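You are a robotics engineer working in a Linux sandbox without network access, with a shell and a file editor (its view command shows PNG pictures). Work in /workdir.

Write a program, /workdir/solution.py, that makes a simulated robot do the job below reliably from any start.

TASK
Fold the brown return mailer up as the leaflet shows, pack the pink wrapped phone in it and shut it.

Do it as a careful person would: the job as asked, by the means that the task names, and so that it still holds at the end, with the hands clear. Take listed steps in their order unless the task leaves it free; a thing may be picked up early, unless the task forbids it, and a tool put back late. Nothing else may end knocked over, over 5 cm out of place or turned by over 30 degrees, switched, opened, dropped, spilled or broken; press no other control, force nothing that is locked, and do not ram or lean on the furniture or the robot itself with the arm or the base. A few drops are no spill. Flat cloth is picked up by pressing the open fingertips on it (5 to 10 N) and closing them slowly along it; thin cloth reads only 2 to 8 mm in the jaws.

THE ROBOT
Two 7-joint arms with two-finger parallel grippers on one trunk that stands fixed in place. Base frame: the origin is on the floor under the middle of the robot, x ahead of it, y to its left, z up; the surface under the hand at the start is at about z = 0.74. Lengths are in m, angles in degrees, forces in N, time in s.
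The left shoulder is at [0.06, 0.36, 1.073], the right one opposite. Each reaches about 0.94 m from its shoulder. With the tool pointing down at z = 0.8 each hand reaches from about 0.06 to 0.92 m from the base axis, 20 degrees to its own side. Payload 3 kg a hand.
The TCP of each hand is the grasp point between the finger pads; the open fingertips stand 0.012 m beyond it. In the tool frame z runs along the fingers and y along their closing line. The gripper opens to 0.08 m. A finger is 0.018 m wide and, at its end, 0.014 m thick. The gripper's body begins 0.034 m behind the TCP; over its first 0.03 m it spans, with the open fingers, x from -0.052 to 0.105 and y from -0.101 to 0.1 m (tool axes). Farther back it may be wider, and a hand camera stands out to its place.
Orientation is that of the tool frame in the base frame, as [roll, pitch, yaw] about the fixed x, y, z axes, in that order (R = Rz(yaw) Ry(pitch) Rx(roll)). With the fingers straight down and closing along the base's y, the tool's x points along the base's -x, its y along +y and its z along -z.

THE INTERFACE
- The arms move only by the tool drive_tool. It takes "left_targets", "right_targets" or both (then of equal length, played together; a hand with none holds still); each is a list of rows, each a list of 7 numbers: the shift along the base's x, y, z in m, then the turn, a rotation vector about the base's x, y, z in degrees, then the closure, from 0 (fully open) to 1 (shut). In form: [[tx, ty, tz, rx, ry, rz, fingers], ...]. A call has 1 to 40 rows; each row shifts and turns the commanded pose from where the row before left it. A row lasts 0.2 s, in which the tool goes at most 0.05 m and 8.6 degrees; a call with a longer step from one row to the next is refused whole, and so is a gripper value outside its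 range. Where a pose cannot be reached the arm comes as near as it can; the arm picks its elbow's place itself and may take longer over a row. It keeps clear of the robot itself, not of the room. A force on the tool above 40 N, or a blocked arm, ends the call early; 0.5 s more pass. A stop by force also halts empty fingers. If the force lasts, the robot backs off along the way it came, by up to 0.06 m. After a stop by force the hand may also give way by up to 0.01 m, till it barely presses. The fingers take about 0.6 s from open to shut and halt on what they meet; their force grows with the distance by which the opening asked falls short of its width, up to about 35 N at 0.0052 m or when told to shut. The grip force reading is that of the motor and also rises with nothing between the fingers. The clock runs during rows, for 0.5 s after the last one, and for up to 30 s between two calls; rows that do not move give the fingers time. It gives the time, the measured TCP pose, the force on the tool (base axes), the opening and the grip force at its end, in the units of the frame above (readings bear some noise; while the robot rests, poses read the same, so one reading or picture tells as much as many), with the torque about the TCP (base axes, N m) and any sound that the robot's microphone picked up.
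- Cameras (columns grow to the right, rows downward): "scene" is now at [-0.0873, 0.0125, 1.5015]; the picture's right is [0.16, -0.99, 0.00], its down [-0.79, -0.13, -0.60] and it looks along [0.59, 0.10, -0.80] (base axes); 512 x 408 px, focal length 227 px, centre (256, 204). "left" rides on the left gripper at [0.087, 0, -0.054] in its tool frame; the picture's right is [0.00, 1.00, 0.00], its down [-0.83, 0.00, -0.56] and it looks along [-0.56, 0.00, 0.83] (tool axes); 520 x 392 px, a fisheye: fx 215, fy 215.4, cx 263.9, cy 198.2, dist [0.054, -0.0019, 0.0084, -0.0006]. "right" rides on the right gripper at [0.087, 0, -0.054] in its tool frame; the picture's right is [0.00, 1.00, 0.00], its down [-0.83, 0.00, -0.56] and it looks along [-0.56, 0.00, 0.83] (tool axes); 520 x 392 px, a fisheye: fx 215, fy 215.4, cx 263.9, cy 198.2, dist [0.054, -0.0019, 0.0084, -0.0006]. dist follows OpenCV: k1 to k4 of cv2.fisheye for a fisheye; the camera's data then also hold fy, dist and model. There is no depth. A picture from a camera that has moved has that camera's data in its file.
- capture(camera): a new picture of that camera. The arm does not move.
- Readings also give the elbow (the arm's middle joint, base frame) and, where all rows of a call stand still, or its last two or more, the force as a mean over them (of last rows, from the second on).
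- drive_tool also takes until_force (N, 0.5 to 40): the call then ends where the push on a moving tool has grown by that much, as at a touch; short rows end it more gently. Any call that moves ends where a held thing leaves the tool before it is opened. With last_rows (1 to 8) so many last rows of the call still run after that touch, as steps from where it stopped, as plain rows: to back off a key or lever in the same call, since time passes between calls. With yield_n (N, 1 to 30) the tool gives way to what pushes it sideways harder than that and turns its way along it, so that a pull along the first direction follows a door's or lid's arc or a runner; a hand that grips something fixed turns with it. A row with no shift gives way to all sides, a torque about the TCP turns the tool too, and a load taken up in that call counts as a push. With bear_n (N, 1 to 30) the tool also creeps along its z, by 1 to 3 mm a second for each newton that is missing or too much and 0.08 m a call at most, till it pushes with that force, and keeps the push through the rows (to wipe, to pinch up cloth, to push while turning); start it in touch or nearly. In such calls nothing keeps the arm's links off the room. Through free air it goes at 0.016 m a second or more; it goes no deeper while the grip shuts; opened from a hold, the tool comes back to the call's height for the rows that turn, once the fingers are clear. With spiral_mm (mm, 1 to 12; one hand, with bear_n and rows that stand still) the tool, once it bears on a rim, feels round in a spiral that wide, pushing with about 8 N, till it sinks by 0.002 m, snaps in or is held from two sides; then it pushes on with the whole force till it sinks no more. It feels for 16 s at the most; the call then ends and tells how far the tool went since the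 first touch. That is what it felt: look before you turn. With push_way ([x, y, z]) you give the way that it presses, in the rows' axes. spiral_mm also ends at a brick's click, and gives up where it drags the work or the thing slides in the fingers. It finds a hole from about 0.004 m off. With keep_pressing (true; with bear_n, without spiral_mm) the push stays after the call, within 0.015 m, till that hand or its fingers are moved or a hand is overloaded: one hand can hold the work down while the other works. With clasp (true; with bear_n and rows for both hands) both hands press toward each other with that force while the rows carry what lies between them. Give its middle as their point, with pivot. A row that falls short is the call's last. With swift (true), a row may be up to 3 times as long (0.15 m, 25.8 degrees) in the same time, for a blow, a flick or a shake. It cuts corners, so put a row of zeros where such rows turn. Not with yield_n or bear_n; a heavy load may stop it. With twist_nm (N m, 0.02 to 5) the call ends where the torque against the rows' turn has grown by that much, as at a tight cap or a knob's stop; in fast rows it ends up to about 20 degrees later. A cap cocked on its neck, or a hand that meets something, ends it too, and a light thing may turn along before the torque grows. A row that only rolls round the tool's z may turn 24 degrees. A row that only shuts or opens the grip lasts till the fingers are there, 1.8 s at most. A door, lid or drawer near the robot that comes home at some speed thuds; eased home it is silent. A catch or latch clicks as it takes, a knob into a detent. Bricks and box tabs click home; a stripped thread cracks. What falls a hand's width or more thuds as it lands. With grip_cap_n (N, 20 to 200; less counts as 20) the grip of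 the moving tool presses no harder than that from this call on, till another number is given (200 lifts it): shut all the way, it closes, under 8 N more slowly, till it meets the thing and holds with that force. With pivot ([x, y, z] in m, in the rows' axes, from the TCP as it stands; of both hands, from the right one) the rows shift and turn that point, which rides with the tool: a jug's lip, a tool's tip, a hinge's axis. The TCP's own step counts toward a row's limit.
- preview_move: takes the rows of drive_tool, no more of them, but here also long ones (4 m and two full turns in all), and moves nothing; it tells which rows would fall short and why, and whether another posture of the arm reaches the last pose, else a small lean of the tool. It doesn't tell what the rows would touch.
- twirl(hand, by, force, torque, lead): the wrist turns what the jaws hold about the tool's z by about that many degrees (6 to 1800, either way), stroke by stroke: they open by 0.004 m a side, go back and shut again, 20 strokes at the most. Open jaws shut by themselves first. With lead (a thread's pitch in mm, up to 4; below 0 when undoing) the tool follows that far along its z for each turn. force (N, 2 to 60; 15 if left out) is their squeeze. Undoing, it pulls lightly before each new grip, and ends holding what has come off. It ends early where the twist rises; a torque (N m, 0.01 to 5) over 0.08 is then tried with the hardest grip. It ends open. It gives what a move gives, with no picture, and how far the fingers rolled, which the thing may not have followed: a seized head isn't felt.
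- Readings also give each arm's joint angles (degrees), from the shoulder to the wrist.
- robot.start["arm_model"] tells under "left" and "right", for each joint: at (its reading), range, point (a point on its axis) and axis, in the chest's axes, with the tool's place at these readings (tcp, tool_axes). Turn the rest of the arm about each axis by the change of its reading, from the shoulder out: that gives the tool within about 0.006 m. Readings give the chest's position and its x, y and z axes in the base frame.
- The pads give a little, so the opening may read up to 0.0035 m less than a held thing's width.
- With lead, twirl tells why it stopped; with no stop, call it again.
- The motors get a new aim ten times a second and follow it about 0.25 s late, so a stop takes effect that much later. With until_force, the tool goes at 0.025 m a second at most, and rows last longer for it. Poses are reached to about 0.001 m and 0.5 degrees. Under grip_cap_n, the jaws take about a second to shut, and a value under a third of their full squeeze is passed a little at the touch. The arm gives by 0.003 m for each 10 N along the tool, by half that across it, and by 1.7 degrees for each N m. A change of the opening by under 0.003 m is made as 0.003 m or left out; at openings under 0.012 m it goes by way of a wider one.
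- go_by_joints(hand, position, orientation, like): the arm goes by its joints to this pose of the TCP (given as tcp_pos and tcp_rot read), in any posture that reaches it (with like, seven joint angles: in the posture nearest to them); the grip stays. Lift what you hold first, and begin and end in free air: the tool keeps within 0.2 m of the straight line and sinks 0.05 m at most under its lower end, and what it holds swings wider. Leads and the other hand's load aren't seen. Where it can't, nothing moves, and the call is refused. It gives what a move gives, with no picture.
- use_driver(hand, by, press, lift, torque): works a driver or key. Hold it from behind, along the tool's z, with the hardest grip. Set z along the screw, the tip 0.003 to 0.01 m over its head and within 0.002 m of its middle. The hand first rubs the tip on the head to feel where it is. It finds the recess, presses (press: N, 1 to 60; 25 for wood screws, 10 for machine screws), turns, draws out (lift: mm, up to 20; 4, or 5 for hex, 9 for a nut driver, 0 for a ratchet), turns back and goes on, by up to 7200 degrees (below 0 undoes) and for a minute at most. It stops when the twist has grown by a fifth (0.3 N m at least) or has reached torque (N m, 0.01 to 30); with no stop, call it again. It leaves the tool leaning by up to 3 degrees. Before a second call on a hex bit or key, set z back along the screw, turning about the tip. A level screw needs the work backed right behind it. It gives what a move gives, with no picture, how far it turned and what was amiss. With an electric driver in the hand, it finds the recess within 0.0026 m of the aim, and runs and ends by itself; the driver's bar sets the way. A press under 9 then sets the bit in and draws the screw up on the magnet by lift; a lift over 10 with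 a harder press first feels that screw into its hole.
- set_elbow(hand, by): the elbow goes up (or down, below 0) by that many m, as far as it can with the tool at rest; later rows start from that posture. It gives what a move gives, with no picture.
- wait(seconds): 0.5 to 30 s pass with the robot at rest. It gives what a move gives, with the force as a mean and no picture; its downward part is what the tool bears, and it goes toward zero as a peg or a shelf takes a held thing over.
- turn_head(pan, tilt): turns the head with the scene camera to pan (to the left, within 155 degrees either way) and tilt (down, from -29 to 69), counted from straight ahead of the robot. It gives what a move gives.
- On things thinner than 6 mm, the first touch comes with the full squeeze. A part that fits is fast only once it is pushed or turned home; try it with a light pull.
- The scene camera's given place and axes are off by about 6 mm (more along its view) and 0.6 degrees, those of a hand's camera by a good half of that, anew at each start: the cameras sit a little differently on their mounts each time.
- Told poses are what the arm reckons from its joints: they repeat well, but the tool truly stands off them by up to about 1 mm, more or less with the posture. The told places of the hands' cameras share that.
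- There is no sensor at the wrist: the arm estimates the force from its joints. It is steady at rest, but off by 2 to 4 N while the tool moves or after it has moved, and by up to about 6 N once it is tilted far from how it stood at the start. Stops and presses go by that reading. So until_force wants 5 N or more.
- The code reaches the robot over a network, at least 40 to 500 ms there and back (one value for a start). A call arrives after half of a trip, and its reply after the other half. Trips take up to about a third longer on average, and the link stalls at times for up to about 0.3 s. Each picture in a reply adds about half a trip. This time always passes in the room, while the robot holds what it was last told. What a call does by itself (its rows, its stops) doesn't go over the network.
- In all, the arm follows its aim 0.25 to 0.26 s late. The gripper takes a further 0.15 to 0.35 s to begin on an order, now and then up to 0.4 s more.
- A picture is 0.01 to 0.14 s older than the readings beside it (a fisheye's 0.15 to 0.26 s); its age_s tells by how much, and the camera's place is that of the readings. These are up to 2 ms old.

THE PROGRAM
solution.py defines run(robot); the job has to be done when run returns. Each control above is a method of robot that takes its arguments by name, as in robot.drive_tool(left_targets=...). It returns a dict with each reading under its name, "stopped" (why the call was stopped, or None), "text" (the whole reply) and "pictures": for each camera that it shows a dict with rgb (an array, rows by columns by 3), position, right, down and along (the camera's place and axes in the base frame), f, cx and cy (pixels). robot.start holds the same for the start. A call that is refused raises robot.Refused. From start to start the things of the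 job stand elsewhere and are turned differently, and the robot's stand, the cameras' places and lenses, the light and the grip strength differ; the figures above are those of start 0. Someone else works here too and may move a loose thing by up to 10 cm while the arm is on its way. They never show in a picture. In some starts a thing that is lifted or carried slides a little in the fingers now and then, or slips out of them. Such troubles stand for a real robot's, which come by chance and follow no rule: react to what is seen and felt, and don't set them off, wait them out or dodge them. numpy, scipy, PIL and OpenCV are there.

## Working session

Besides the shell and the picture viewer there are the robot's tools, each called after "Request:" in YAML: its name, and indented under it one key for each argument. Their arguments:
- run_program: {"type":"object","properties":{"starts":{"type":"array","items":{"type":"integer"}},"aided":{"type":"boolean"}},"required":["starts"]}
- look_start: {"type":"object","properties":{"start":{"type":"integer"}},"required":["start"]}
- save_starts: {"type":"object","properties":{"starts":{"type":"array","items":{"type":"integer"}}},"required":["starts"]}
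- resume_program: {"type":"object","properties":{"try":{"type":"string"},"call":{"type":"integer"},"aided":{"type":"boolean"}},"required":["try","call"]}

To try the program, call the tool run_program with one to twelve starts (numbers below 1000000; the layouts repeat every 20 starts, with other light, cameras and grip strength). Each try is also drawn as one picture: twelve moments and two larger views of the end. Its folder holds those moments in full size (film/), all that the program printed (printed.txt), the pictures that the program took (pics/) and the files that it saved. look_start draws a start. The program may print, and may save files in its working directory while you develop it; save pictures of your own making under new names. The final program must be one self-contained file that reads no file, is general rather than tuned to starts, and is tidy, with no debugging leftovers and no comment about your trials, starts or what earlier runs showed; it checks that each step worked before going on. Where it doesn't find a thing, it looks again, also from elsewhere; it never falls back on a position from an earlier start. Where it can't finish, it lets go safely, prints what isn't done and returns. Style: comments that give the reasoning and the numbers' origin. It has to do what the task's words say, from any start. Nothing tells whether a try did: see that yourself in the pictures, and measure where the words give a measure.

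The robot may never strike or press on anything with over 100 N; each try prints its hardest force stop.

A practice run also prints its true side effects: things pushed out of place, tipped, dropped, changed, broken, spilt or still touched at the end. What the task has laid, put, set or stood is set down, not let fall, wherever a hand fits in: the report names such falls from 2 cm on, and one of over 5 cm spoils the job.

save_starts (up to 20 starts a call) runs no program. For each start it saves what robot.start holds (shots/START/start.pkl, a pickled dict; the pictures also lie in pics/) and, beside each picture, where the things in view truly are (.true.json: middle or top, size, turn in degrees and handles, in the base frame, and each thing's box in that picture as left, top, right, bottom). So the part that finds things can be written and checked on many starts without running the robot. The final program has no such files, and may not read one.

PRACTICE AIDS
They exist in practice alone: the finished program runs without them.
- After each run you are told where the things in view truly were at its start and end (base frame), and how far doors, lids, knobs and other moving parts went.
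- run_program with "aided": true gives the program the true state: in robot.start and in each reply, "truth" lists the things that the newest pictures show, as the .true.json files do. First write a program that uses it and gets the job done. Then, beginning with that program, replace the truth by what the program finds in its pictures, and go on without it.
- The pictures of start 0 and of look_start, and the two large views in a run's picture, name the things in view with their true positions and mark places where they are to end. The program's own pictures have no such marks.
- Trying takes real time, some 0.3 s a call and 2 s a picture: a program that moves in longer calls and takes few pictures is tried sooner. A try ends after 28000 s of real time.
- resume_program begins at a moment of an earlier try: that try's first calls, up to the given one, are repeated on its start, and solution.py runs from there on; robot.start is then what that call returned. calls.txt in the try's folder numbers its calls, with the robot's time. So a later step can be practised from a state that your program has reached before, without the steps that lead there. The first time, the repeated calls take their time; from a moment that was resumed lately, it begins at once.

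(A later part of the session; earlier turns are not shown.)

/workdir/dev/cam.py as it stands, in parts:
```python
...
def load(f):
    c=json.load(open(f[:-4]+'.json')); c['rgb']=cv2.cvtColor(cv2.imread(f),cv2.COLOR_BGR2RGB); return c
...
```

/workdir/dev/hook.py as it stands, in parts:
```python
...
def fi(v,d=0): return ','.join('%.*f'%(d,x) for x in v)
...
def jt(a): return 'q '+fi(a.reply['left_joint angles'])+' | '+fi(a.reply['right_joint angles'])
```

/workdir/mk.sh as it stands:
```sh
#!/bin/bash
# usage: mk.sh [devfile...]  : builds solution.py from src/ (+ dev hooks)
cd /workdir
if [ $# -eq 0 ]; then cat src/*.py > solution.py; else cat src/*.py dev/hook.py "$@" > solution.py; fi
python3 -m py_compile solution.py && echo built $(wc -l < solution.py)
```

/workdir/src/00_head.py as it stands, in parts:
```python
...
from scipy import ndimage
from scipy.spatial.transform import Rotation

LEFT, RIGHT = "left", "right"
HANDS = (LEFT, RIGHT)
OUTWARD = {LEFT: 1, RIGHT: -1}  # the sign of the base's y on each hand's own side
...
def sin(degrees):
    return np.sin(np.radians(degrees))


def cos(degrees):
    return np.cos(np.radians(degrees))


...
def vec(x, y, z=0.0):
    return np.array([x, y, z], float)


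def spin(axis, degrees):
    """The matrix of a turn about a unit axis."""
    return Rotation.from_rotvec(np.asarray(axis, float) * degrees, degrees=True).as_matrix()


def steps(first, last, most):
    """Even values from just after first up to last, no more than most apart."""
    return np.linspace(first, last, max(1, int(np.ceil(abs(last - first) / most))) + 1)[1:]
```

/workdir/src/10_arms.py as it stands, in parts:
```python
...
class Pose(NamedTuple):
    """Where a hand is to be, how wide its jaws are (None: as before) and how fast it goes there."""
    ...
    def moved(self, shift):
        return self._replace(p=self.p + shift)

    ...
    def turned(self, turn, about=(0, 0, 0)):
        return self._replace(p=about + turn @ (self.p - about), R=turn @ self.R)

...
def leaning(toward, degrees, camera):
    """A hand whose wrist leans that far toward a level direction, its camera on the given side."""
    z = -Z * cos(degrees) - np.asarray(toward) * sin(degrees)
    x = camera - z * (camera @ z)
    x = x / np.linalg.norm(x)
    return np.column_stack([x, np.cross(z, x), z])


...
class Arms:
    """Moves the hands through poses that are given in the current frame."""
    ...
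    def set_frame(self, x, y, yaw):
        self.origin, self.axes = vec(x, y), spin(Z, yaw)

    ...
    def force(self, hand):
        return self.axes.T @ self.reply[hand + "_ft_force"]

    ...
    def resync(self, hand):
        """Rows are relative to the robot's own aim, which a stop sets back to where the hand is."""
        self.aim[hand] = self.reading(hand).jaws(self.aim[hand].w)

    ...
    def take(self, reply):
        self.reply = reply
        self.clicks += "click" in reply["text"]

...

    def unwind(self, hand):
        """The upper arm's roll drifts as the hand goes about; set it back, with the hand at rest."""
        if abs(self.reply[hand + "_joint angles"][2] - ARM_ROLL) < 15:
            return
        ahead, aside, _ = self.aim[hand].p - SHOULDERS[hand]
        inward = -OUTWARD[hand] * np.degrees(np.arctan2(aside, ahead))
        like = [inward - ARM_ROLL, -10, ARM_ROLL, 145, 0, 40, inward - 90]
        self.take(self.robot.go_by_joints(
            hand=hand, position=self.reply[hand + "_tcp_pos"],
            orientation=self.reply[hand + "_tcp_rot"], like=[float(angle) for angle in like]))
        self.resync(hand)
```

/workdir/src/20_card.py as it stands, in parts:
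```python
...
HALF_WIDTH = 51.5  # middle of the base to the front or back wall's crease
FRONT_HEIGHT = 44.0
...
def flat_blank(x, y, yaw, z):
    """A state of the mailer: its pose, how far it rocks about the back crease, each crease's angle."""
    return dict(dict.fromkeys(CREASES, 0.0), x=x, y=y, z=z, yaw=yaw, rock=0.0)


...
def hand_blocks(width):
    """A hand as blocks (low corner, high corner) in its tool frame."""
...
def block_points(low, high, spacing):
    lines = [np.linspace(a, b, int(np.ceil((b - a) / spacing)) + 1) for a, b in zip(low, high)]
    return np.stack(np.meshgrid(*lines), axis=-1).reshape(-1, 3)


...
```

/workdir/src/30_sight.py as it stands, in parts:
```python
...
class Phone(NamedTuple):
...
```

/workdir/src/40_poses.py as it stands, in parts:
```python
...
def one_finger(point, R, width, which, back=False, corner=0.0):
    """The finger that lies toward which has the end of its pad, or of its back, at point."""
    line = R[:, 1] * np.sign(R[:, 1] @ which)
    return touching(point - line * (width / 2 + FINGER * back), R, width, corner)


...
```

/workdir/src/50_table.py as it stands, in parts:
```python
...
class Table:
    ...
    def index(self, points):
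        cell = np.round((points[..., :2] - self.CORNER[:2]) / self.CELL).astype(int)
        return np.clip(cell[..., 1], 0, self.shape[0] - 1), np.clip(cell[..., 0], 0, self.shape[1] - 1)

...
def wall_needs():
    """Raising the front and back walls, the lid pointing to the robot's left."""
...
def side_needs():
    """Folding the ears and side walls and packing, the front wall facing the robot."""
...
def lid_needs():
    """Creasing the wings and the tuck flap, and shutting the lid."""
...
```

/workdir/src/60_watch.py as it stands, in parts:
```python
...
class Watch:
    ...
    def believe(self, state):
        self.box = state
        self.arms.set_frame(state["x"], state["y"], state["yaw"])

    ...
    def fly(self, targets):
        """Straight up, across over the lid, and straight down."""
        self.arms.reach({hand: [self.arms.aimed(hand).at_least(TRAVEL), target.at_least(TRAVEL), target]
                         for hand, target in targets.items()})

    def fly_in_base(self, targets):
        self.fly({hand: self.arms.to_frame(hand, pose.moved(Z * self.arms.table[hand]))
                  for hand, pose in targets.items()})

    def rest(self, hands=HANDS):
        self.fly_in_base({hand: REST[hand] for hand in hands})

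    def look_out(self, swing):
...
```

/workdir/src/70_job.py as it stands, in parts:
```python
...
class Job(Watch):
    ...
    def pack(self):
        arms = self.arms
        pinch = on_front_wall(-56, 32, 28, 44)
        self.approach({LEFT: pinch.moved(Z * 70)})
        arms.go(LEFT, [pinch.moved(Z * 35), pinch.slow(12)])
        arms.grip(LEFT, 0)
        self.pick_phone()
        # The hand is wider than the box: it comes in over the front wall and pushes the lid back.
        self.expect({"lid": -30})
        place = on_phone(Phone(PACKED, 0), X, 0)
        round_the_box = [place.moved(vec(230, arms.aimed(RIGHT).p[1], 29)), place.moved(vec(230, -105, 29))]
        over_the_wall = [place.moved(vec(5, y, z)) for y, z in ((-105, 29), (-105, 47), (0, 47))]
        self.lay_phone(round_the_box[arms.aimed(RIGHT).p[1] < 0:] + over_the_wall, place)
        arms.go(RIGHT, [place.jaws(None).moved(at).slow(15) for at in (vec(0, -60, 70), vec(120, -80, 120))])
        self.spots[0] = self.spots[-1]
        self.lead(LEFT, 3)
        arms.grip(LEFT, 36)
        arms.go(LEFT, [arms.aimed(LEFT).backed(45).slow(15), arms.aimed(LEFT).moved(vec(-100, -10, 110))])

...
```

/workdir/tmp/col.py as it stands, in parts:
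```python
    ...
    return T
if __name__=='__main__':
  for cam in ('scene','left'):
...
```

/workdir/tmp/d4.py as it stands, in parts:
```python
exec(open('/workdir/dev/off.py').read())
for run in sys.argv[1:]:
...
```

```bash
cd /workdir; ls runs/054_start17 runs/050_start17; tail -30 runs/054_start17/calls.txt | cut -c1-250; python3 - <<'E'
import json
for i,l in enumerate(open('runs/090_start17/log.jsonl')):
    e=json.loads(l)
    if 57<=e['n']<=60 and 'left_tcp_pos' in e:
        print(e['t'],*[ (e[h+'_tcp_pos'],e[h+'_tcp_rot'],[round(q) for q in e[h+'_joint angles']],e[h+'_elbow']) for h in('left','right')])
E
```

```text
runs/050_start17:
calls.txt
film
film.png
pics
printed.txt
solution.py

runs/054_start17:
calls.txt
film
film.png
pics
printed.txt
solution.py
3 6.5 s go_by_joints
4 9.1 s set_elbow
5 11.0 s drive_tool
6 14.8 s drive_tool
7 17.9 s drive_tool
8 19.2 s drive_tool
9 19.3 s capture
10 22.4 s drive_tool
11 22.4 s capture
12 25.1 s drive_tool
13 30.1 s drive_tool
14 34.1 s drive_tool
15 37.5 s drive_tool
16 42.1 s drive_tool
17 43.7 s drive_tool
18 45.5 s drive_tool
19 66.1 s wait
20 69.7 s drive_tool
21 69.8 s capture
22 76.2 s drive_tool
23 77.8 s drive_tool
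24 79.4 s drive_tool
25 81.0 s drive_tool
26 82.6 s drive_tool
27 84.2 s drive_tool
28 85.8 s drive_tool
29 87.4 s drive_tool
30 98.2 s wait
31 101.7 s drive_tool
32 101.8 s capture
159.2 ([0.4812, 0.2079, 0.7578], [179.9, 21.8, 90.2], [0, 26, 20, 141, 61, 14, -132], [0.2711, 0.333, 1.3209]) ([0.4838, 0.0493, 0.7557], [176.2, 0.0, -179.6], [32, 38, 11, 118, -10, 22, 49], [0.2722, -0.21, 1.2709])
162.6 ([0.4817, 0.2085, 0.7577], [179.9, 21.8, 90.3], [0, 26, 20, 141, 61, 14, -132], [0.2699, 0.3329, 1.321]) ([0.4844, 0.0664, 0.8063], [176.6, -0.2, -179.7], [32, 33, 12, 117, -8, 29, 49], [0.253, -0.2179, 1.294])
165.5 ([0.4816, 0.2104, 0.7594], [179.9, 21.9, 90.2], [-1, 26, 20, 142, 61, 14, -132], [0.2682, 0.334, 1.3231]) ([0.4843, 0.0695, 0.8061], [176.2, -0.1, -179.6], [32, 33, 12, 117, -8, 28, 49], [0.2531, -0.217, 1.2941])
```

```bash
cd /workdir; grep -n "def s1" -A9 runs/054_start17/solution.py | cut -c1-260; grep -n "def padpose" -A5 runs/054_start17/solution.py; grep -n "def run" -A14 runs/054_start17/solution.py | cut -c1-220; sed -n '/def go(/,/return s.last/p' runs/054_start17/solution.py | cut -c1-200
```

```text
272:def s1(b):
273-    H,u,cam,Lf=[25,51.5],-Yv,[-1,0,0],146.9
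274-    A=hold([22,82],[0,1],22); P0=padpose(H,u,cam,Lf+6,0.8,-4,46)
275-    b.go(right=[up(P0)],left=[up(A[0],60)]); b.cap('right'); b.setbox(); b.sync(L,Rr)
276-    b.go(right=dn(*P0[0]),left=A); b.rep('down')
277-    P=lambda a,pre:padpose(H,u,cam,(Lf-pre)*cosd(a),0.8+(Lf-pre)*sind(a),-4,46)
278-    b.go(right=[(P(0,0)[0],None,None,3),(P(0,4.3)[0],None,None,1.5)]+[P(a,4.3) for a in (0,1,3,6,10,14,18,22,26,30,34,38,42)]+[P(37,2),P(31,0),P(25,-2),P(20,-12)]); b.rep('rel')
279-def s2(b,log=True):
280-    F=[-22,-50.4]; u=-Yv
281-    T=lambda a:np.interp(a,[22,60,100,140,172],[26,35,35,28,6])
193:def padpose(H,u,cam,U,z,t=-3,w=80):
194-    """outer finger's toe at distance U outside the hinge point H, height z"""
195-    u=np.array([u[0],u[1],0.]); R=Rflap(u,t,cam); e=u*cosd(t)+Z*sind(t)
196-    return (np.array([H[0],H[1],0.])+u*U+Z*z-e*w/2-R[:,2]*12.4,R,G(w))
197-def strut(H,u,cam,Lf,pre,top,z0=0.4,dth=6,gap=5,dwell=2):
198-    W=[padpose(H,u,cam,Lf+gap,z0)]
316:def run(robot):
317-    b=Bot(robot); b.setbox(); ready(b)
318-    cage(b,'y',[472,150],0)
319-    s1(b); s2(b); b.setbox(); s3(b)
    def go(s,left=None,right=None,v=45,w=8,still=0,**kw):
        rows={}; st={h:[s.p[h].copy(),s.R[h].copy(),s.g[h]] for h in (L,Rr)}
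        for h,wps in ((L,left),(Rr,right)):
            if wps is not None:
                rows[h],(s.p[h],s.R[h],s.g[h])=s.rowsto(h,wps,v,w)
        n=max(map(len,rows.values()))+still
        for h in rows: rows[h]+=[[0,0,0,0,0,0,s.g[h]]]*(n-len(rows[h]))
        s.check(st,rows,n)
        for i in range(0,n,40):
            s.last=s.r.drive_tool(**{h+'_targets':rows[h][i:i+40] for h in rows},**kw)
            extra=[l for l in s.last['text'].split('\n') if l and not l.startswith(('t:','left_','right_','chest','head','left joints','right joints','stops so far'))]
            if extra: print('   !!',extra)
            if s.last['stopped'] or any('out of reach' in e for e in extra):
                print('STOPPED',s.last['stopped'])
                for h in rows: s.p[h]=np.array(s.last[h+'_tcp_pos'])*1000; s.R[h]=rpy2R(s.last[h+'_tcp_rot'])
                if not kw.get('until_force'): raise SystemExit
                break
        return s.last
```

```bash
cd /workdir; cat > dev/t5.py <<'E'
def run(robot):
    a=Arms(robot); a.table={h:739.5 for h in HANDS}; a.set_frame(460,129.5,0)
    def prev(way):
        legs=a.legs(RIGHT,way); rows=[[*(l.step/l.count).tolist(),1-l.end.w/80] for l in legs for _ in range(l.count)]
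        t=robot.preview_move(right_targets=rows)['text']; i=t.find('row'); return t[:150].replace('\n',' ')
    def P(angle,lean,x=25):
        r=2*HALF_WIDTH+FRONT_HEIGHT-4.3
        return one_finger(vec(x,HALF_WIDTH-r*cos(angle),0.8+r*sin(angle)),leaning(-Y,lean,-X),46,-Y)
    A=range(4,70,2)
    for k in range(3):
        print(jt(a),a.reply['left_elbow'],a.reply['right_elbow'])
        print(' base',prev([P(t,4) for t in A]))
        if k==0:
            print(' lean',prev([P(t,np.interp(t,(6,30),(4,16))) for t in A]))
            print(' x60',prev([P(t,4,60) for t in A]))
            print(' x-25',prev([P(t,4,-25) for t in A]))
        a.take(robot.set_elbow(hand=LEFT,by=-0.02))
E
./mk.sh dev/t5.py
```

```text
built 1802
```

Request:
resume_program:
  try: "090_start17"
  call: 58
  aided: true

```text
start 17: the program ran to its end; ended at 86 s after 9 calls; force stops 0; side effects: return box front is still touched; return box back is still touched; picture: runs/091_start17/film.png
truly, at the start (base frame, m): brown return mailer middle [0.426, 0.065, 0.741], turned -17.0 degrees; pink wrapped phone middle [0.539, -0.114, 0.751], turned 156.0 degrees; brown return mailer inside top [0.427, 0.068, 0.743], turned -17.0 degrees; red front shell middle [0.564, -0.318, 0.751], turned -90.0 degrees; white keypad middle [0.424, -0.318, 0.756], turned -90.0 degrees; brown return mailer right front ear middle [0.512, -0.038, 0.741], turned to -0.0 degrees (shut 90.0, open 0.0); green keypad board middle [0.564, -0.403, 0.754], turned -90.0 degrees; small display middle [0.424, -0.403, 0.755], turned -90.0 degrees; large parts board middle [0.507, -0.403, 0.746], turned -90.0 degrees; brown return mailer front wall middle [0.405, -0.006, 0.741], turned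 to 0.0 degrees (shut 90.0, open 0.0); brown return mailer tuck flap middle [0.49, 0.27, 0.741], turned to -0.0 degrees (shut 90.0, open 0.0); brown return mailer right inner wall middle [0.586, 0.016, 0.741], turned to 0.0 degrees (shut 90.0, open 0.0); brown return mailer right wall top middle [0.562, 0.023, 0.741], turned to 0.0 degrees (shut 90.0, open 0.0); brown return mailer lid middle [0.469, 0.205, 0.741], turned to -0.0 degrees (shut 90.0, open 0.0); brown return mailer right outer wall middle [0.537, 0.03, 0.741], turned to -0.0 degrees (shut 90.0, open 0.0); brown return mailer left lid wing middle [0.376, 0.235, 0.741], turned to 0.0 degrees (shut 90.0, open 0.0)
truly, at the end (base frame, m): brown return mailer middle [0.462, 0.114, 0.758], turned 0.0 degrees; pink wrapped phone middle [0.633, -0.179, 0.751], turned -150.0 degrees; brown return mailer inside top [0.462, 0.119, 0.759], turned 0.0 degrees; brown return mailer back wall middle [0.462, 0.186, 0.742], turned to 18.5 degrees (shut 90.0, open 0.0); brown return mailer front wall middle [0.462, 0.045, 0.784], turned to 5.2 degrees (shut 90.0, open 0.0); brown return mailer lid middle [0.462, 0.258, 0.742], turned to 0.4 degrees (shut 90.0, open 0.0); brown return mailer right front ear middle [0.574, 0.046, 0.784], turned to 0.1 degrees (shut 90.0, open 0.0); brown return mailer right back ear middle [0.573, 0.184, 0.742], turned to 0.1 degrees (shut 90.0, open 0.0); brown return mailer right lid wing middle [0.559, 0.26, 0.742], turned to 0.2 degrees (shut 90.0, open 0.0); brown return mailer right outer wall middle [0.578, 0.115, 0.759], turned to 0.7 degrees (shut 90.0, open 0.0); brown return mailer left back ear middle [0.35, 0.184, 0.742], turned to 0.0 degrees (shut 90.0, open 0.0); brown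 return mailer left front ear middle [0.35, 0.046, 0.784], turned to -0.0 degrees (shut 90.0, open 0.0); brown return mailer left lid wing middle [0.364, 0.26, 0.742], turned to 0.1 degrees (shut 90.0, open 0.0); brown return mailer tuck flap middle [0.462, 0.327, 0.742], turned to -0.0 degrees (shut 90.0, open 0.0); brown return mailer right wall top middle [0.603, 0.115, 0.759], turned to -0.0 degrees (shut 90.0, open 0.0); brown return mailer left outer wall middle [0.346, 0.114, 0.759], turned to 0.6 degrees (shut 90.0, open 0.0)
truly, parts that move: brown return mailer right front ear turns from 90 (shut) to 0 (open) degrees: -0 at the start, -0 to 0.1 on the way, 0.1 at the end; brown return mailer front wall turns from 90 (shut) to 0 (open) degrees: 0 at the start, 0 to 5.2 on the way, 5.2 at the end; brown return mailer tuck flap turns from 90 (shut) to 0 (open) degrees: -0 at the start, -0 to -0 on the way, -0 at the end; brown return mailer right inner wall turns from 90 (shut) to 0 (open) degrees: 0 at the start, 0 to 0 on the way, 0 at the end; brown return mailer right wall top turns from 90 (shut) to 0 (open) degrees: 0 at the start, 0 to 0 on the way, -0 at the end; brown return mailer lid turns from 90 (shut) to 0 (open) degrees: -0 at the start, -0 to 0.4 on the way, 0.4 at the end; brown return mailer right outer wall turns from 90 (shut) to 0 (open) degrees: -0 at the start, -0 to 0.7 on the way, 0.7 at the end; brown return mailer left lid wing turns from 90 (shut) to 0 (open) degrees: 0 at the start, 0 to 0.1 on the way, 0.1 at the end
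q 1,27,21,140,62,13,-130 | 30,31,13,120,-8,27,48 [0.273, 0.3268, 1.3191] [0.2529, -0.2269, 1.3012]
 base right hand would fall short: row 10, 11, 12, 13, 14, 15, 16, 17, 18, 19, 20, 21, 22, 23, 24, 25, 26, 27, 28, 29, 30, 31, 32, 33 (row 10: the arm would
 lean right hand would fall short: row 9, 10, 11, 12, 13, 14, 15, 16, 17, 18, 19, 20, 21, 22, 23, 24, 25, 26, 27, 28, 29, 30, 31, 32, 33 (row 9: the arm wou
 x60 right hand would fall short: row 14, 15, 16, 17, 18, 19, 20, 21, 22, 23, 24, 25, 26, 27, 28, 29, 30, 31, 32, 33, 34 (row 14: the arm would meet the ot
 x-25 right hand would fall short: row 11, 12, 13, 14, 15, 16, 17, 18, 19, 20, 21, 22, 23, 24, 25, 26, 27, 28, 29, 30, 31, 32, 33, 34 (row 11: the arm would
q -22,33,38,145,26,4,-105 | 30,31,13,120,-8,27,48 [0.2881, 0.397, 1.3038] [0.2529, -0.2269, 1.3012]
 base right hand would fall short: row 20, 21, 22, 23, 24, 25, 26, 27, 28, 29, 30, 31, 32, 33 (row 20: the arm would meet the other arm; short by 0.005 m an
q -32,37,40,146,-14,3,-74 | 30,31,13,120,-8,27,48 [0.2929, 0.44, 1.2871] [0.2529, -0.2269, 1.3012]
 base right hand would fall short: row 23, 24, 25, 26, 27, 28, 29, 30, 31, 32, 33 (row 23: the arm would meet the other arm; short by 0.005 m and 0.0 degree
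```

```bash
cd /workdir; python3 - <<'E'
import pickle,json
d=pickle.load(open('shots/0/start.pkl','rb'))
print(json.dumps(d['arm_model']['left'])[:1800]); print(d['arm_model']['right']['tcp'] if isinstance(d['arm_model']['right'],dict) else None); print([k for k in d if 'chest' in k], d['left_elbow'])
E
cat dev/off.py
```

```text
{"at": [1.67, -7.36, -1.41, 131.76, -0.22, 55.59, 0.38], "range": [[-164.0, 164.0], [-99.0, 99.0], [-164.0, 164.0], [6.0, 174.0], [-164.0, 164.0], [-33.0, 179.0], [-209.0, 119.0]], "point": [[0.06, 0.36, 0.0], [0.06, 0.36, 0.0], [0.0195, 0.3612, 0.3134], [0.1013, 0.3608, 0.324], [0.4648, 0.3586, 0.1751], [0.4648, 0.3586, 0.1751], [0.5528, 0.358, 0.0681]], "axis": [[0.0, 0.0, -1.0], [0.0292, 0.9996, 0.0], [0.1281, -0.0037, -0.9918], [0.0047, 1.0, -0.0032], [-0.8251, 0.0057, 0.5649], [0.0069, 1.0, 0.0], [-0.0002, 0.0, 1.0]], "slides": [false, false, false, false, false, false, false], "tcp": [0.5528, 0.358, -0.0319], "tool_axes": [[-1.0, 0.0003, -0.0002], [0.0003, 1.0, 0.0], [0.0002, 0.0, -1.0]]}
[0.6278, -0.137, -0.0412]
['chest position', 'chest axes'] [0.1012, 0.361, 1.397]
import sys,json,glob,os,time
exec(''.join(open(f).read() for f in sorted(glob.glob('/workdir/src/*.py'))))
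exec(open('/workdir/dev/hook.py').read())
def loadrun(run):
    """list of (n, camera, picture, hands, truth)"""
    run=glob.glob('/workdir/runs/'+run)[0]
    L=[json.loads(l) for l in open(run+'/log.jsonl')]
    pics=[f for f in sorted(glob.glob(run+'/pics/*.png'),key=lambda f:int(os.path.basename(f).split('_')[0])) if not os.path.basename(f).startswith('000')]
    out=[]; T={}; last=None; k=0
    for e in L:
        for t in e.get('truth',[]): T[short(t['name'])]=t
        if 'left_tcp_pos' in e: last=e
        if e['call']=='capture':
            f=pics[k]; k+=1
            assert e['camera'] in f,(e['camera'],f)
            c=json.load(open(f[:-4]+'.json')); c['rgb']=cv2.cvtColor(cv2.imread(f),cv2.COLOR_BGR2RGB)
            hands={h:Pose(np.multiply(last[h+'_tcp_pos'],1000),Rotation.from_euler('xyz',last[h+'_tcp_rot'],degrees=True).as_matrix(),1000*last[h+'_gripper_width']) for h in HANDS}
            out.append((e['n'],e['camera'],c,hands,dict(T)))
    return out
def newmounts(): return {c:np.zeros(6) for c in MOUNT_SPREAD}
def draw(view,state,scale=2,reach=3):
    im=cv2.resize(view.picture['rgb'][...,::-1],None,fx=scale,fy=scale,interpolation=cv2.INTER_CUBIC)
    hid=cv2.resize(view.hidden.astype(np.uint8),None,fx=scale,fy=scale,interpolation=cv2.INTER_NEAREST)>0
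    im[hid]=im[hid]*0.6
    idx,P,ac,d=view.edges(*rim(state),reach)
    for p,dd in zip(view.pixels(P),d):
        cv2.circle(im,tuple(np.round((p+.5)*scale-.5).astype(int)),1,(0,255,0) if abs(dd)<1.5 else (0,0,255),-1)
    return im
import pickle
def looks(run):
    """(entry, views, true state) for each look of a run"""
    D=loadrun(run); f=open(glob.glob('/workdir/runs/'+run)[0]+'/looks.pkl','rb'); out=[]
    while True:
        try: e=pickle.load(f)
        except EOFError: break
        d=[x for x in D if e['n']-2<=x[0]<=e['n']]
        if len(d)<3: continue
        out.append((e,[View(c,p,h,e['mounts']) for n,c,p,h,T in d],truestate(d[-1][4],e['box']) if 'brown return mailer' in d[-1][4] else None,d[-1][4]))
    return out
_j=open('/workdir/dev/job.py').read(); exec(_j[:_j.index('CHEAT=False')])
```

```bash
cd /workdir; cat > dev/kin.py <<'E'
import pickle
MODEL=pickle.load(open('/workdir/shots/17/start.pkl','rb'))['arm_model']
def chain(hand,q):
    m=MODEL[hand]; R,t=np.eye(3),vec(0,0,1073.1); P=[];A=[];F=[]
    for p,a,by in zip(np.multiply(m['point'],1000),np.array(m['axis']),np.subtract(q,m['at'])):
        a=a/np.linalg.norm(a); P.append(R@p+t); A.append(R@a); T=spin(a,by); R,t=R@T,t+R@(p-T@p); F.append((R,t))
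    return np.array(P),np.array(A),R@np.multiply(m['tcp'],1000)+t,R@Rotation.from_matrix(np.array(m['tool_axes']).T).as_matrix()
def swivel(hand,q):
    P=chain(hand,q)[0]; l=P[4]-P[0]; l/=np.linalg.norm(l); up=Z-l*l[2]; up/=np.linalg.norm(up); e=P[3]-P[0]
    return OUTWARD[hand]*np.degrees(np.arctan2(e@np.cross(up,l),e@up))
def track(hand,q,p,R,n=40,pull=0,q0=None):
    q=np.array(q,float); _,_,p0,R0=chain(hand,q); rv=Rotation.from_matrix(R@R0.T).as_rotvec()
    for s in list(np.linspace(0,1,n+1)[1:])+[1,1]:
        P,A,pc,Rc=chain(hand,q); J=np.vstack([np.cross(A,pc-P).T/1000,A.T])
        e=np.r_[(p0+(p-p0)*s-pc)/1000,Rotation.from_matrix(Rotation.from_rotvec(rv*s).as_matrix()@R0@Rc.T).as_rotvec()]
        q+=np.degrees(np.linalg.pinv(J)@e)
    return q
E
cat > tmp/k1.py <<'E'
exec(open('/workdir/dev/off.py').read()); exec(open('/workdir/dev/kin.py').read())
for run in sys.argv[1:]:
  L=[json.loads(l) for l in open(glob.glob('/workdir/runs/%s*/log.jsonl'%run)[0])]; L=[e for e in L if 'left_tcp_pos' in e and e.get('call')!='capture']
  for h in HANDS:
    print(run,h)
    for a,b in zip(L,L[1:]):
        qa,qb=a[h+'_joint angles'],b[h+'_joint angles']
        if np.abs(np.subtract(qa,qb)).max()<12: continue
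        _,_,p,R=chain(h,qb); q=track(h,qa,p,R)
        print(b.get('n'),b.get('call','')[:2],fi(p),'q',fi(qb),'sw %.0f -> %.0f pred %.0f'%(swivel(h,qa),swivel(h,qb),swivel(h,q)))
E
python3 tmp/k1.py 088 090 | head -70
```

```text
088 left
1 dr 430,380,1076 q 17,-34,-18,149,-11,64,-83 sw -4 -> 13 pred 12
6 dr 436,270,959 q 30,-20,-21,158,8,39,-86 sw 13 -> 7 pred 7
10 dr 465,206,815 q 36,13,-13,148,32,21,-114 sw 7 -> -3 pred -4
17 dr 437,270,960 q 8,-22,6,164,-1,26,15 sw -3 -> -2 pred 4
32 dr 439,267,960 q 37,-20,-28,157,4,38,-83 sw -2 -> 10 pred 9
36 dr 498,307,823 q 34,14,-24,148,16,20,-112 sw 10 -> -6 pred -7
40 dr 499,309,752 q 26,26,-14,144,30,12,-123 sw -6 -> -6 pred -6
44 dr 460,315,960 q 43,-20,-42,154,-2,40,-86 sw -7 -> 14 pred 9
48 dr 482,190,829 q 62,18,-41,143,69,34,-128 sw 14 -> -11 pred -11
53 dr 482,211,960 q 61,-13,-47,149,20,36,-92 sw -11 -> 9 pred 9
56 dr 459,317,961 q 45,-21,-44,154,-3,40,-85 sw 9 -> 15 pred 15
60 dr 480,190,829 q 67,18,-44,144,71,34,-130 sw 15 -> -13 pred -12
65 dr 480,211,961 q 62,-14,-48,150,19,35,-91 sw -13 -> 10 pred 11
68 dr 460,316,961 q 46,-21,-45,154,-4,41,-84 sw 10 -> 15 pred 15
72 dr 483,189,830 q 67,19,-45,143,71,36,-130 sw 15 -> -13 pred -12
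77 dr 482,211,960 q 66,-14,-52,149,18,35,-90 sw -13 -> 11 pred 11
80 dr 462,317,961 q 47,-21,-46,154,-4,41,-84 sw 11 -> 16 pred 16
84 dr 483,190,829 q 68,20,-46,143,71,36,-129 sw 16 -> -14 pred -13
89 dr 483,211,961 q 66,-14,-52,149,18,36,-90 sw -14 -> 11 pred 11
92 dr 460,317,961 q 48,-22,-48,154,-6,41,-83 sw 11 -> 17 pred 16
088 right
1 dr 430,-380,1075 q 22,-35,-23,149,-14,64,-81 sw -0 -> 16 pred 12
6 dr 437,-51,960 q 46,-3,-8,143,16,34,-65 sw 16 -> 0 pred 1
10 dr 417,47,817 q 50,23,-1,133,13,16,-36 sw 0 -> -0 pred -2
17 dr 438,-49,961 q 45,-4,-4,144,-16,32,53 sw 1 -> 0 pred 3
21 dr 536,-107,838 q 41,22,-13,130,10,30,46 sw 0 -> -5 pred -2
28 dr 636,-177,795 q 19,34,-1,115,2,31,-13 sw -5 -> -1 pred -0
32 dr 438,-54,959 q 25,-4,12,143,18,34,-66 sw -1 -> -1 pred -1
36 dr 392,-42,823 q 26,15,15,145,-11,21,-22 sw -1 -> 4 pred 2
40 dr 392,-43,753 q 32,27,8,142,-18,12,-16 sw 4 -> 4 pred 4
42 dr 459,6,758 q 26,34,14,126,-20,23,-33 sw 4 -> 8 pred 8
44 dr 458,-6,959 q 13,4,27,135,13,35,-60 sw 8 -> 2 pred 2
48 dr 485,31,824 q 29,28,13,123,-7,28,46 sw 2 -> 6 pred 3
55 dr 484,28,960 q 26,12,16,122,-1,44,42 sw 6 -> 3 pred 3
56 dr 461,-4,959 q 15,4,25,134,13,35,-60 sw 3 -> 2 pred 2
60 dr 486,31,824 q 28,28,13,123,-6,28,45 sw 2 -> 6 pred 2
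67 dr 485,27,960 q 26,12,16,122,0,44,41 sw 6 -> 3 pred 3
68 dr 459,-2,961 q 15,4,25,134,13,35,-60 sw 3 -> 2 pred 2
72 dr 486,32,825 q 29,28,13,123,-7,28,46 sw 2 -> 6 pred 2
79 dr 485,28,960 q 26,12,16,122,-1,44,42 sw 6 -> 3 pred 3
80 dr 461,-3,961 q 15,4,25,134,13,35,-60 sw 3 -> 2 pred 2
84 dr 485,32,825 q 28,28,13,123,-6,28,46 sw 2 -> 6 pred 3
91 dr 485,28,961 q 26,12,16,122,-0,44,42 sw 6 -> 3 pred 3
92 dr 460,-3,961 q 15,4,25,134,12,35,-59 sw 3 -> 2 pred 2
090 left
2 go 460,315,960 q -7,-15,10,153,21,43,-103 sw 14 -> -3 pred 13
6 dr 482,190,830 q 4,13,17,146,52,22,-118 sw -3 -> 4 pred 4
10 dr 483,190,757 q 1,27,21,140,62,13,-131 sw 4 -> 10 pred 10
13 dr 482,210,952 q 1,-8,14,148,38,39,-104 sw 10 -> -2 pred -2
16 dr 460,315,953 q -6,-14,10,154,22,42,-104 sw -2 -> -2 pred -3
22 dr 481,192,830 q 5,13,16,146,52,22,-119 sw -2 -> 4 pred 4
26 dr 483,192,757 q 2,27,20,140,62,13,-131 sw 4 -> 9 pred 9
29 dr 482,213,952 q 1,-8,14,148,38,40,-104 sw 9 -> -2 pred -2
32 dr 459,317,953 q -6,-14,9,154,22,42,-104 sw -2 -> -2 pred -2
38 dr 480,199,830 q 5,13,15,146,53,22,-120 sw -2 -> 3 pred 4
42 dr 483,200,757 q 2,27,19,141,62,14,-132 sw 3 -> 9 pred 9
45 dr 481,220,952 q 1,-8,13,148,38,40,-105 sw 9 -> -2 pred -2
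48 dr 460,326,952 q -6,-14,8,154,21,42,-104 sw -2 -> -2 pred -2
54 dr 480,208,830 q 5,12,14,147,52,23,-121 sw -2 -> 3 pred 3
58 dr 481,208,757 q -0,26,20,141,61,14,-132 sw 3 -> 9 pred 8
61 dr 481,229,952 q -1,-8,13,149,37,40,-106 sw 9 -> -2 pred -2
64 dr 460,335,952 q -8,-14,9,154,22,42,-106 sw -2 -> -2 pred -2
090 right
6 dr 484,32,834 q 27,26,15,123,-7,28,46 sw 2 -> 6 pred 3
15 dr 485,47,961 q 27,14,17,120,-2,44,44 sw 7 -> 4 pred 4
16 dr 460,-4,960 q 14,4,26,134,12,35,-60 sw 4 -> 2 pred 2
22 dr 484,34,836 q 27,26,15,123,-7,30,46 sw 2 -> 6 pred 3
31 dr 485,49,959 q 27,14,17,119,-2,45,44 sw 7 -> 4 pred 4
32 dr 459,-1,960 q 14,4,26,134,12,35,-59 sw 4 -> 2 pred 2
```

```bash
cd /workdir; cat > tmp/k2.py <<'E'
exec(open('/workdir/dev/off.py').read()); exec(open('/workdir/dev/kin.py').read())
o=vec(460,129.5,739.5)
def P(angle,lean,x=25):
    r=2*HALF_WIDTH+FRONT_HEIGHT-4.3
    return one_finger(vec(x,HALF_WIDTH-r*cos(angle),0.8+r*sin(angle)),leaning(-Y,lean,-X),46,-Y).moved(o)
q1,q2,q3=[1,27,21,140,62,13,-130],[-22,33,38,145,26,4,-105],[-32,37,40,146,-14,3,-74]
D=[(q1,P(21,4)),(q1,P(19,10.5)),(q1,P(27,4,60)),(q1,P(22,4,-25)),(q2,P(41,4)),(q3,P(47,4))]
def dist(pose,pt):
    l=(pt-pose.p)@pose.R; B=hand_blocks(pose.w); d=np.linalg.norm(np.maximum(np.maximum(B[:,0]-l,l-B[:,1]),0),axis=1); return d.min(),d.argmin()
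for q,pose in D:
    Pj,A,p,R=chain(LEFT,q); qr=track(RIGHT,[30,31,13,120,-8,27,48],pose.p,pose.R); Pr,Ar,_,_=chain(RIGHT,qr)
    print('Lw',fi(Pj[4]-o),'ax',fi(A[5],2),'Rw',fi(Pr[4]-o),'ax',fi(Ar[5],2),'Rtcp',fi(pose.p-o))
    print('   to R hand',[('%.0f/%d'%dist(pose,Pj[4]+d*A[5])) for d in(-120,-80,-40,0,80)],'flange','%.0f/%d'%dist(pose,Pj[6]),'tool ax',['%.0f/%d'%dist(pose,p-R[:,2]*k) for k in(60,100,140)],
      'wrist-wrist',['%.0f'%np.linalg.norm(Pj[4]+a*A[5]-Pr[4]-b*Ar[5]) for a,b in((0,0),(-80,0),(0,80),(-80,80))])
E
python3 tmp/k2.py
```

```text
Lw -42,84,234 ax -0.66,0.69,-0.30 Rw -32,-141,268 ax -0.76,0.65,0.05 Rtcp 25,-60,66
   to R hand ['24/3', '51/3', '76/0', '86/0', '141/0'] flange 57/1 tool ax ['52/1', '57/1', '75/0'] wrist-wrist ['227', '175', '184', '157']
Lw -42,84,234 ax -0.66,0.69,-0.30 Rw -38,-161,256 ax -0.69,0.71,0.13 Rtcp 25,-63,64
   to R hand ['50/3', '75/3', '75/0', '91/0', '152/0'] flange 66/1 tool ax ['64/1', '66/1', '86/0'] wrist-wrist ['246', '195', '198', '169']
Lw -42,84,234 ax -0.66,0.69,-0.30 Rw 0,-133,282 ax -0.74,0.68,0.05 Rtcp 60,-54,80
   to R hand ['17/3', '44/3', '75/0', '95/0', '159/0'] flange 53/1 tool ax ['58/1', '53/1', '68/0'] wrist-wrist ['226', '163', '171', '130']
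Lw -42,84,234 ax -0.66,0.69,-0.30 Rw -77,-144,270 ax -0.81,0.59,0.04 Rtcp -25,-59,68
   to R hand ['26/3', '50/3', '73/0', '76/0', '115/0'] flange 60/0 tool ax ['60/1', '60/0', '76/0'] wrist-wrist ['233', '194', '210', '198']
Lw -63,121,216 ax -0.26,0.90,-0.36 Rw -31,-117,310 ax -0.78,0.63,0.04 Rtcp 25,-34,108
   to R hand ['10/3', '46/0', '54/0', '82/0', '151/0'] flange 56/1 tool ax ['82/1', '56/1', '53/1'] wrist-wrist ['258', '179', '213', '144']
Lw -63,164,200 ax 0.27,0.89,-0.36 Rw -30,-107,321 ax -0.78,0.62,0.04 Rtcp 25,-24,119
   to R hand ['81/3', '81/0', '88/0', '107/0', '164/0'] flange 56/1 tool ax ['81/4', '56/1', '43/1'] wrist-wrist ['298', '226', '255', '178']
```

```bash
cd /workdir; python3 - <<'E'
import re
s=open('src/10_arms.py').read()
i=s.index('    def unwind(self, hand):')
s=s[:i]+'''    def unwind(self, hand):
        """The upper arm's roll drifts as the hand goes about; set it back, with the hand at rest."""
        model, now = self.robot.start["arm_model"][hand], np.array(self.reply[hand + "_joint angles"])
        if abs(now[2] - ARM_ROLL) < 8:
            return

        def tool(angles):
            pose = Pose(np.array(model["tcp"]), np.transpose(model["tool_axes"]))
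            for point, axis, by in reversed(list(zip(model["point"], model["axis"], angles - model["at"]))):
                pose = pose.turned(spin(axis, by), np.array(point))
            return np.r_[1000 * pose.p, 200 * pose.R.ravel()]

        like, goal = now, tool(now)
        for roll in steps(now[2], ARM_ROLL, 20):
            like = least_squares(lambda angles: np.r_[tool(angles) - goal, angles[2] - roll], like).x
        self.take(self.robot.go_by_joints(hand=hand, position=self.reply[hand + "_tcp_pos"],
                                          orientation=self.reply[hand + "_tcp_rot"], like=like.tolist()))
        self.resync(hand)


'''
open('src/10_arms.py','w').write(s)
s=open('src/00_head.py').read().replace("from scipy.spatial","from scipy.optimize import least_squares\nfrom scipy.spatial")
open('src/00_head.py','w').write(s)
E
cat > dev/sim.py <<'E'
# offline kinematic rehearsal of the job
exec(open('/workdir/dev/off.py').read()); exec(open('/workdir/dev/kin.py').read())
import inspect
LIM=np.array(MODEL[LEFT]['range'])
def spheres(hand,q,w):
    P,A,p,R=chain(hand,q); f=(P[3]-P[4]); f/=np.linalg.norm(f); s=-OUTWARD[hand]*np.sign(MODEL[hand]['axis'][5][1])
    z=R[:,2]
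    S=[(P[4]+s*80*A[5],50),(P[4]+s*80*A[5]+70*f,42),(P[4],55),(P[4]+200*f,62),(P[4]+280*f,62),(P[3],80),(P[6],50),(P[6]-40*z,48),((P[4]+P[6])/2,52),(P[6]+60*z,48)]
    return np.array([c for c,r in S]),np.array([r for c,r in S]),Pose(p,R,w)
def blockdist(pose,pts):
    l=((pts-pose.p)@pose.R)[:,None]; B=np.delete(hand_blocks(pose.w),3,0); return np.linalg.norm(np.maximum(np.maximum(B[:,0]-l,l-B[:,1]),0),axis=2)
def surf(pose): return np.vstack([block_points(*b,14) for b in np.delete(hand_blocks(pose.w),3,0)])@pose.R.T+pose.p
def clearance(q,w):
    (a,ra,pa),(b,rb,pb)=(spheres(h,q[h],w[h]) for h in HANDS)
    C={'ss':np.linalg.norm(a[:,None]-b,axis=2)-ra[:,None]-rb,'Ls':blockdist(pb,a)-ra[:,None],'Rs':blockdist(pa,b)-rb[:,None]}
    if np.linalg.norm(pa.p-pb.p)<260: C['hh']=blockdist(pa,surf(pb)).min(0)[:,None]
    k=min(C,key=lambda k:C[k].min()); return C[k].min(),k+'%d.%d'%np.unravel_index(C[k].argmin(),C[k].shape)
class Fake:
    class Refused(Exception): pass
    def __init__(s,q=None):
        s.q={h:np.array(MODEL[h]['at'],float) for h in HANDS}; s.w={h:80. for h in HANDS}; s.t=0; s.rec=[]
        s.start=dict(s.reply(),arm_model=MODEL)
    def reply(s):
        d=dict(t=s.t,stopped=None,text='click')
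        for h in HANDS:
            _,_,p,R=chain(h,s.q[h]); d.update({h+'_tcp_pos':list(p/1000),h+'_tcp_rot':list(Rotation.from_matrix(R).as_euler('xyz',degrees=True)),h+'_gripper_width':s.w[h]/1000,h+'_ft_force':np.zeros(3),h+'_joint angles':list(s.q[h])})
        return d
    def where(s):
        f=sys._getframe(2); out=[]
        while f:
            if f.f_code.co_qualname.startswith(('Job.','Watch.')) and f.f_code.co_name not in('until','run','<lambda>','fly','fly_in_base'): out.append('%s:%d'%(f.f_code.co_name,f.f_lineno))
            f=f.f_back
        return '<'.join(out[:2])
    def drive_tool(s,**kw):
        rows={h:kw[h+'_targets'] for h in HANDS if h+'_targets' in kw}; n=len(next(iter(rows.values()))); wh=s.where(); aim={h:chain(h,s.q[h])[2:] for h in rows}
        for i in range(n):
            for h in rows:
                r=rows[h][i]; p,R=aim[h]; aim[h]=p+np.multiply(r[:3],1000),Rotation.from_rotvec(r[3:6],degrees=True).as_matrix()@R
                if any(r[:6]): s.q[h]=track(h,s.q[h],*aim[h],n=1)
                s.w[h]=80*(1-r[6])
            if i%2==0 or i==n-1: s.rec.append((wh,{h:s.q[h].copy() for h in HANDS},dict(s.w)))
        s.t+=.2*n+.8; return s.reply()
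    def go_by_joints(s,hand,position,orientation,like):
        a,b=s.q[hand],np.array(like); p=chain(hand,a)[2]; dev=max(np.linalg.norm(chain(hand,a+(b-a)*k)[2]-p) for k in(.25,.5,.75,1))
        s.devs=getattr(s,'devs',[])+[(hand[0],round(a[2]),round(dev))]; s.q[hand]=b; s.t+=2; return s.reply()
    def wait(s,seconds): s.t+=seconds; return s.reply()
class Open:
    def best_spot(s,needs,liked): return liked
class Sim(Job):
    def __init__(s,robot,spots,phone):
        super().__init__(robot); s.given=spots; s.phone=phone; s.table=Open()
    def capture(s,cameras=0): return []
    def plan(s):
        s.spots=[(n,o) for n,o in zip((wall_needs(),side_needs(),lid_needs()),s.given)]; s.believe(flat_blank(*s.given[0][:2],0,740)); s.rest(); s.look()
    def look(s): s.look_out(0); s.loose.clear()
    def approach(s,targets): s.fly(targets)
    def clear_phone(s,way=()): return False
    def check_phone_held(s): pass
    def raise_front(s): super().raise_front(); s.believe(dict(s.box,y=s.box['y']+22))
    def raise_back(s): super().raise_back(); s.believe(dict(s.box,y=s.box['y']-28))
    def pack(s): super().pack(); s.phone=Phone(s.arms.origin,0)
def find_phone(views,floor): return JOB.phone
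def rehearse(spots,phone=Phone(vec(630,-180),210),show=True,qlim=15,clim=25):
    global JOB
    r=Fake(); JOB=Sim(r,[vec(*o) for o in spots],phone)
    try: JOB.run()
    except Snag as e: print('SNAG',JOB.undone,e)
    worst={}
    for wh,q,w in r.rec:
        d=worst.setdefault(wh,{})
        for h in HANDS:
            m=np.minimum(q[h]-LIM[:,0],LIM[:,1]-q[h]); j=m.argmin()
            if m[j]<min(qlim,d.get(h,(99,))[0]): d[h]=(m[j],'%s q%d=%.0f'%(h[0],j+1,q[h][j]))
        c,k=clearance(q,w)
        if c<min(clim,d.get('c',(99,))[0]): d['c']=(c,'gap %.0f %s'%(c,k))
    last=None
    for wh,d in worst.items():
        t='; '.join(v[1] for v in d.values())
        if d and show and t!=last: print(' ',wh,t)
        last=t
    return r
if __name__=='__main__':
    for roll in map(int,sys.argv[1:]):
        ARM_ROLL=roll; print('ROLL',roll); r=rehearse([(450,110),(440,110),(410,50)]); print(r.t,r.devs)
E
time python3 dev/sim.py 10 40
```

```text
ROLL 10Traceback (most recent call last):
  File "/workdir/dev/sim.py", line 84, in <module>
    ARM_ROLL=roll; print('ROLL',roll); r=rehearse([(450,110),(440,110),(410,50)]); print(r.t,r.devs)
                                         ~~~~~~~~^^^^^^^^^^^^^^^^^^^^^^^^^^^^^^^^
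  File "/workdir/dev/sim.py", line 66, in rehearse
    try: JOB.run()
         ~~~~~~~^^
  File "<string>", line 1357, in run
  File "<string>", line 1371, in until
  File "/workdir/dev/sim.py", line 61, in pack
    def pack(s): super().pack(); s.phone=Phone(s.arms.origin,0)
                 ~~~~~~~~~~~~^^
  File "<string>", line 1687, in pack
TypeError: slice indices must be integers or None or have an __index__ method

real	0m2.068s
user	0m2.090s
sys	0m0.108s
```

```bash
cd /workdir; sed -i 's/round_the_box\[arms.aimed(RIGHT).p\[1\] < 0:\]/round_the_box[int(arms.aimed(RIGHT).p[1] < 0):]/' src/70_job.py; time python3 dev/sim.py 10 40
```

```text
ROLL 10
  look_out:1184 r q2=-199; l q4=172; gap -32 Rs3.0
  raise_front:1519 gap -13 Ls0.0
  raise_front:1529 gap -4 Rs9.2
  raise_back:1551 r q7=112
  raise_back:1554 r q7=124
  raise_back:1555 r q7=124; gap 17 Rs8.0
  raise_back:1558 r q7=123; gap 7 hh1.0
  press_wall:1540<raise_back:1560 r q7=120
  carry:1312<lead:1500 r q2=-170
  fold_ears:1575 r q1=240; l q4=169
  fold_ears:1577 l q4=169; r q2=-180
  fold_ears:1583 l q4=167; r q2=-180
  fold_ears:1586 l q4=162; r q2=-180
  fold_ears:1589 r q2=-180; l q4=169
  fold_ears:1591 l q4=167; r q2=-180
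  fold_ears:1593 gap 9 hh1.0; r q2=-180; l q7=151
  fold_ears:1595 gap 13 hh1.0; r q2=-180; l q7=152
  fold_ears:1596 r q2=-180; l q7=151
  fold_side:1610 r q2=-193; l q4=166
  fold_side:1613 l q4=160; r q2=-193
  fold_side:1614 r q2=-193
  fold_side:1619 r q2=-206
  fold_side:1622 r q2=-205
  fold_side:1623 r q2=-203
  fold_side:1624 r q2=-204
  straighten_back:1639<fold_side:1627 r q2=-199; gap -4 ss1.0
  straighten_back:1641<fold_side:1627 r q1=240; gap -3 ss1.0
  roll_over:1646<fold_side:1628 r q2=-198
  roll_over:1647<fold_side:1628 r q1=264; gap 6 hh2.0
  roll_over:1650<fold_side:1628 r q1=265; gap -2 Ls9.0
  roll_over:1652<fold_side:1628 r q1=266; gap -2 Ls9.0
  roll_over:1659<fold_side:1628 r q1=266; gap 4 Ls9.0
  roll_over:1660<fold_side:1628 r q1=265; gap 4 Ls9.0
  roll_over:1663<fold_side:1628 r q1=265; gap 14 hh2.0
  roll_over:1664<fold_side:1628 r q1=265; gap 8 hh2.0
  roll_over:1665<fold_side:1628 r q1=264; gap 17 hh2.0; l q4=160
  fold_side:1629 r q1=259; l q4=160
  pack:1678 r q2=-158; l q4=163
  pack:1679 r q2=-158
  pick_phone:1448<pack:1681 r q2=-165
  pick_phone:1452<pack:1681 r q2=-164
  lay_phone:1462<pack:1687 r q2=-200; gap 9 Rs9.2
  lay_phone:1464<pack:1687 r q2=-165; gap 8 Ls9.2
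  lay_phone:1466<pack:1687 r q2=-164; gap 8 Ls9.2
  pack:1688 r q2=-170; gap 5 ss0.7
  lead:1499<pack:1690 r q2=-170
  pack:1692 r q2=-170; l q4=170
  fold_wing:1700 r q2=-199
  fold_wing:1708 r q2=-201; gap -10 ss9.9
  fold_wing:1711 r q2=-198; gap -10 ss9.9
  fold_wing:1714 r q2=-198; gap 9 Ls9.2
  fold_wing:1719 r q2=-204
  fold_tuck:1726<fold_wing:1716 r q1=227; gap -1 ss9.9
  fold_tuck:1729<fold_wing:1716 r q1=227; gap 2 ss9.9
  rest:1177<close:1739 r q2=-163
  close:1740 r q2=-139
  close:1742 r q2=-139; l q7=120
  close:1745 l q7=120; r q1=246; gap -24 Rs3.0
  close:1749 l q7=131; r q1=246; gap -22 Rs3.0
  close:1751 l q7=134; r q1=246; gap -18 Rs3.0
  close:1754 l q7=138; r q1=246; gap -18 Rs3.0
  close:1755 l q7=138; r q1=246; gap -12 Rs3.0
  close:1757 l q7=132; r q1=250; gap -4 Rs3.0
  close:1759 l q7=132; r q1=250; gap -11 Rs3.0
500.9999999999996 [('l', -24, 5), ('r', 2, 0), ('r', 78, 55), ('r', -8, 0), ('l', 38, 4), ('l', 29, 2), ('r', -89, 414), ('l', -65, 43), ('r', 24, 2), ('l', -51, 22), ('l', -59, 35), ('r', 33, 6)]
ROLL 40
  look_out:1184 r q7=120; l q2=113; gap 15 hh2.0
  raise_front:1519 gap -8 Ls0.0
  raise_front:1529 gap -4 Rs9.2
  raise_back:1551 r q7=117
  raise_back:1554 r q7=129
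  raise_back:1555 r q7=129; gap 14 Rs8.0
  raise_back:1558 r q7=128; gap 7 hh1.0
  press_wall:1540<raise_back:1560 r q7=126
  carry:1312<lead:1500 l q2=87
  fold_ears:1575 l q4=163
  fold_ears:1583 r q4=165; l q4=168
  fold_ears:1586 r q6=-23; l q4=166
  fold_ears:1589 r q4=163; l q4=166
  fold_ears:1591 l q4=159
  fold_ears:1593 gap 9 hh0.0; r q7=131; l q7=107
  fold_ears:1595 gap 14 hh0.0; r q7=132; l q7=107
  fold_ears:1596 r q7=127; l q4=160
  fold_side:1610 l q4=162
  fold_side:1613 l q2=85
  fold_side:1619 l q2=87
  fold_side:1622 l q2=88
  fold_side:1624 l q2=91
  roll_over:1646<fold_side:1628 l q2=88
  roll_over:1647<fold_side:1628 gap 6 hh2.0
  roll_over:1650<fold_side:1628 gap -2 Ls9.0
  roll_over:1659<fold_side:1628 gap 4 Ls9.0
  roll_over:1663<fold_side:1628 gap 14 hh2.0
  roll_over:1664<fold_side:1628 gap 8 hh2.0
  roll_over:1665<fold_side:1628 gap 17 hh2.0
  pack:1678 l q4=161
  lay_phone:1462<pack:1687 r q4=160; gap 9 Rs9.2
  lay_phone:1464<pack:1687 gap 8 Ls9.2
  pack:1688 gap 9 Rs9.2
  lead:1501<pack:1690 l q2=87
  pack:1692 l q4=169
  fold_wing:1700 l q2=114
  fold_wing:1708 gap -10 ss9.9; l q2=119
  fold_wing:1711 gap -10 ss9.9; l q2=118
  fold_wing:1714 gap 9 Ls9.2; l q2=118
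  fold_wing:1719 l q2=118
  fold_tuck:1726<fold_wing:1716 l q2=118; gap -1 ss9.9
  fold_tuck:1729<fold_wing:1716 l q2=118; gap 2 ss9.9
  close:1742 l q7=120
  close:1745 l q7=120; gap -3 Ls9.1
  close:1749 l q7=127; gap 7 Ls9.1
  close:1751 l q7=127; gap 10 hh2.0
  close:1754 l q7=128; gap 10 hh2.0
  close:1755 l q7=132; gap 17 hh2.0
  close:1757 l q7=132
510.99999999999966 [('l', -24, 20), ('r', 2, 2), ('r', 83, 53), ('l', 68, 18), ('r', 16, 0), ('l', 112, 13), ('l', 101, 10), ('r', -14, 1), ('l', 103, 10), ('l', 102, 10), ('r', -4, 0), ('l', 102, 10), ('r', 49, 0), ('l', 102, 10), ('l', 102, 10), ('l', 102, 10), ('l', 103, 11)]
real	0m6.338s
user	0m6.429s
sys	0m0.061s
```

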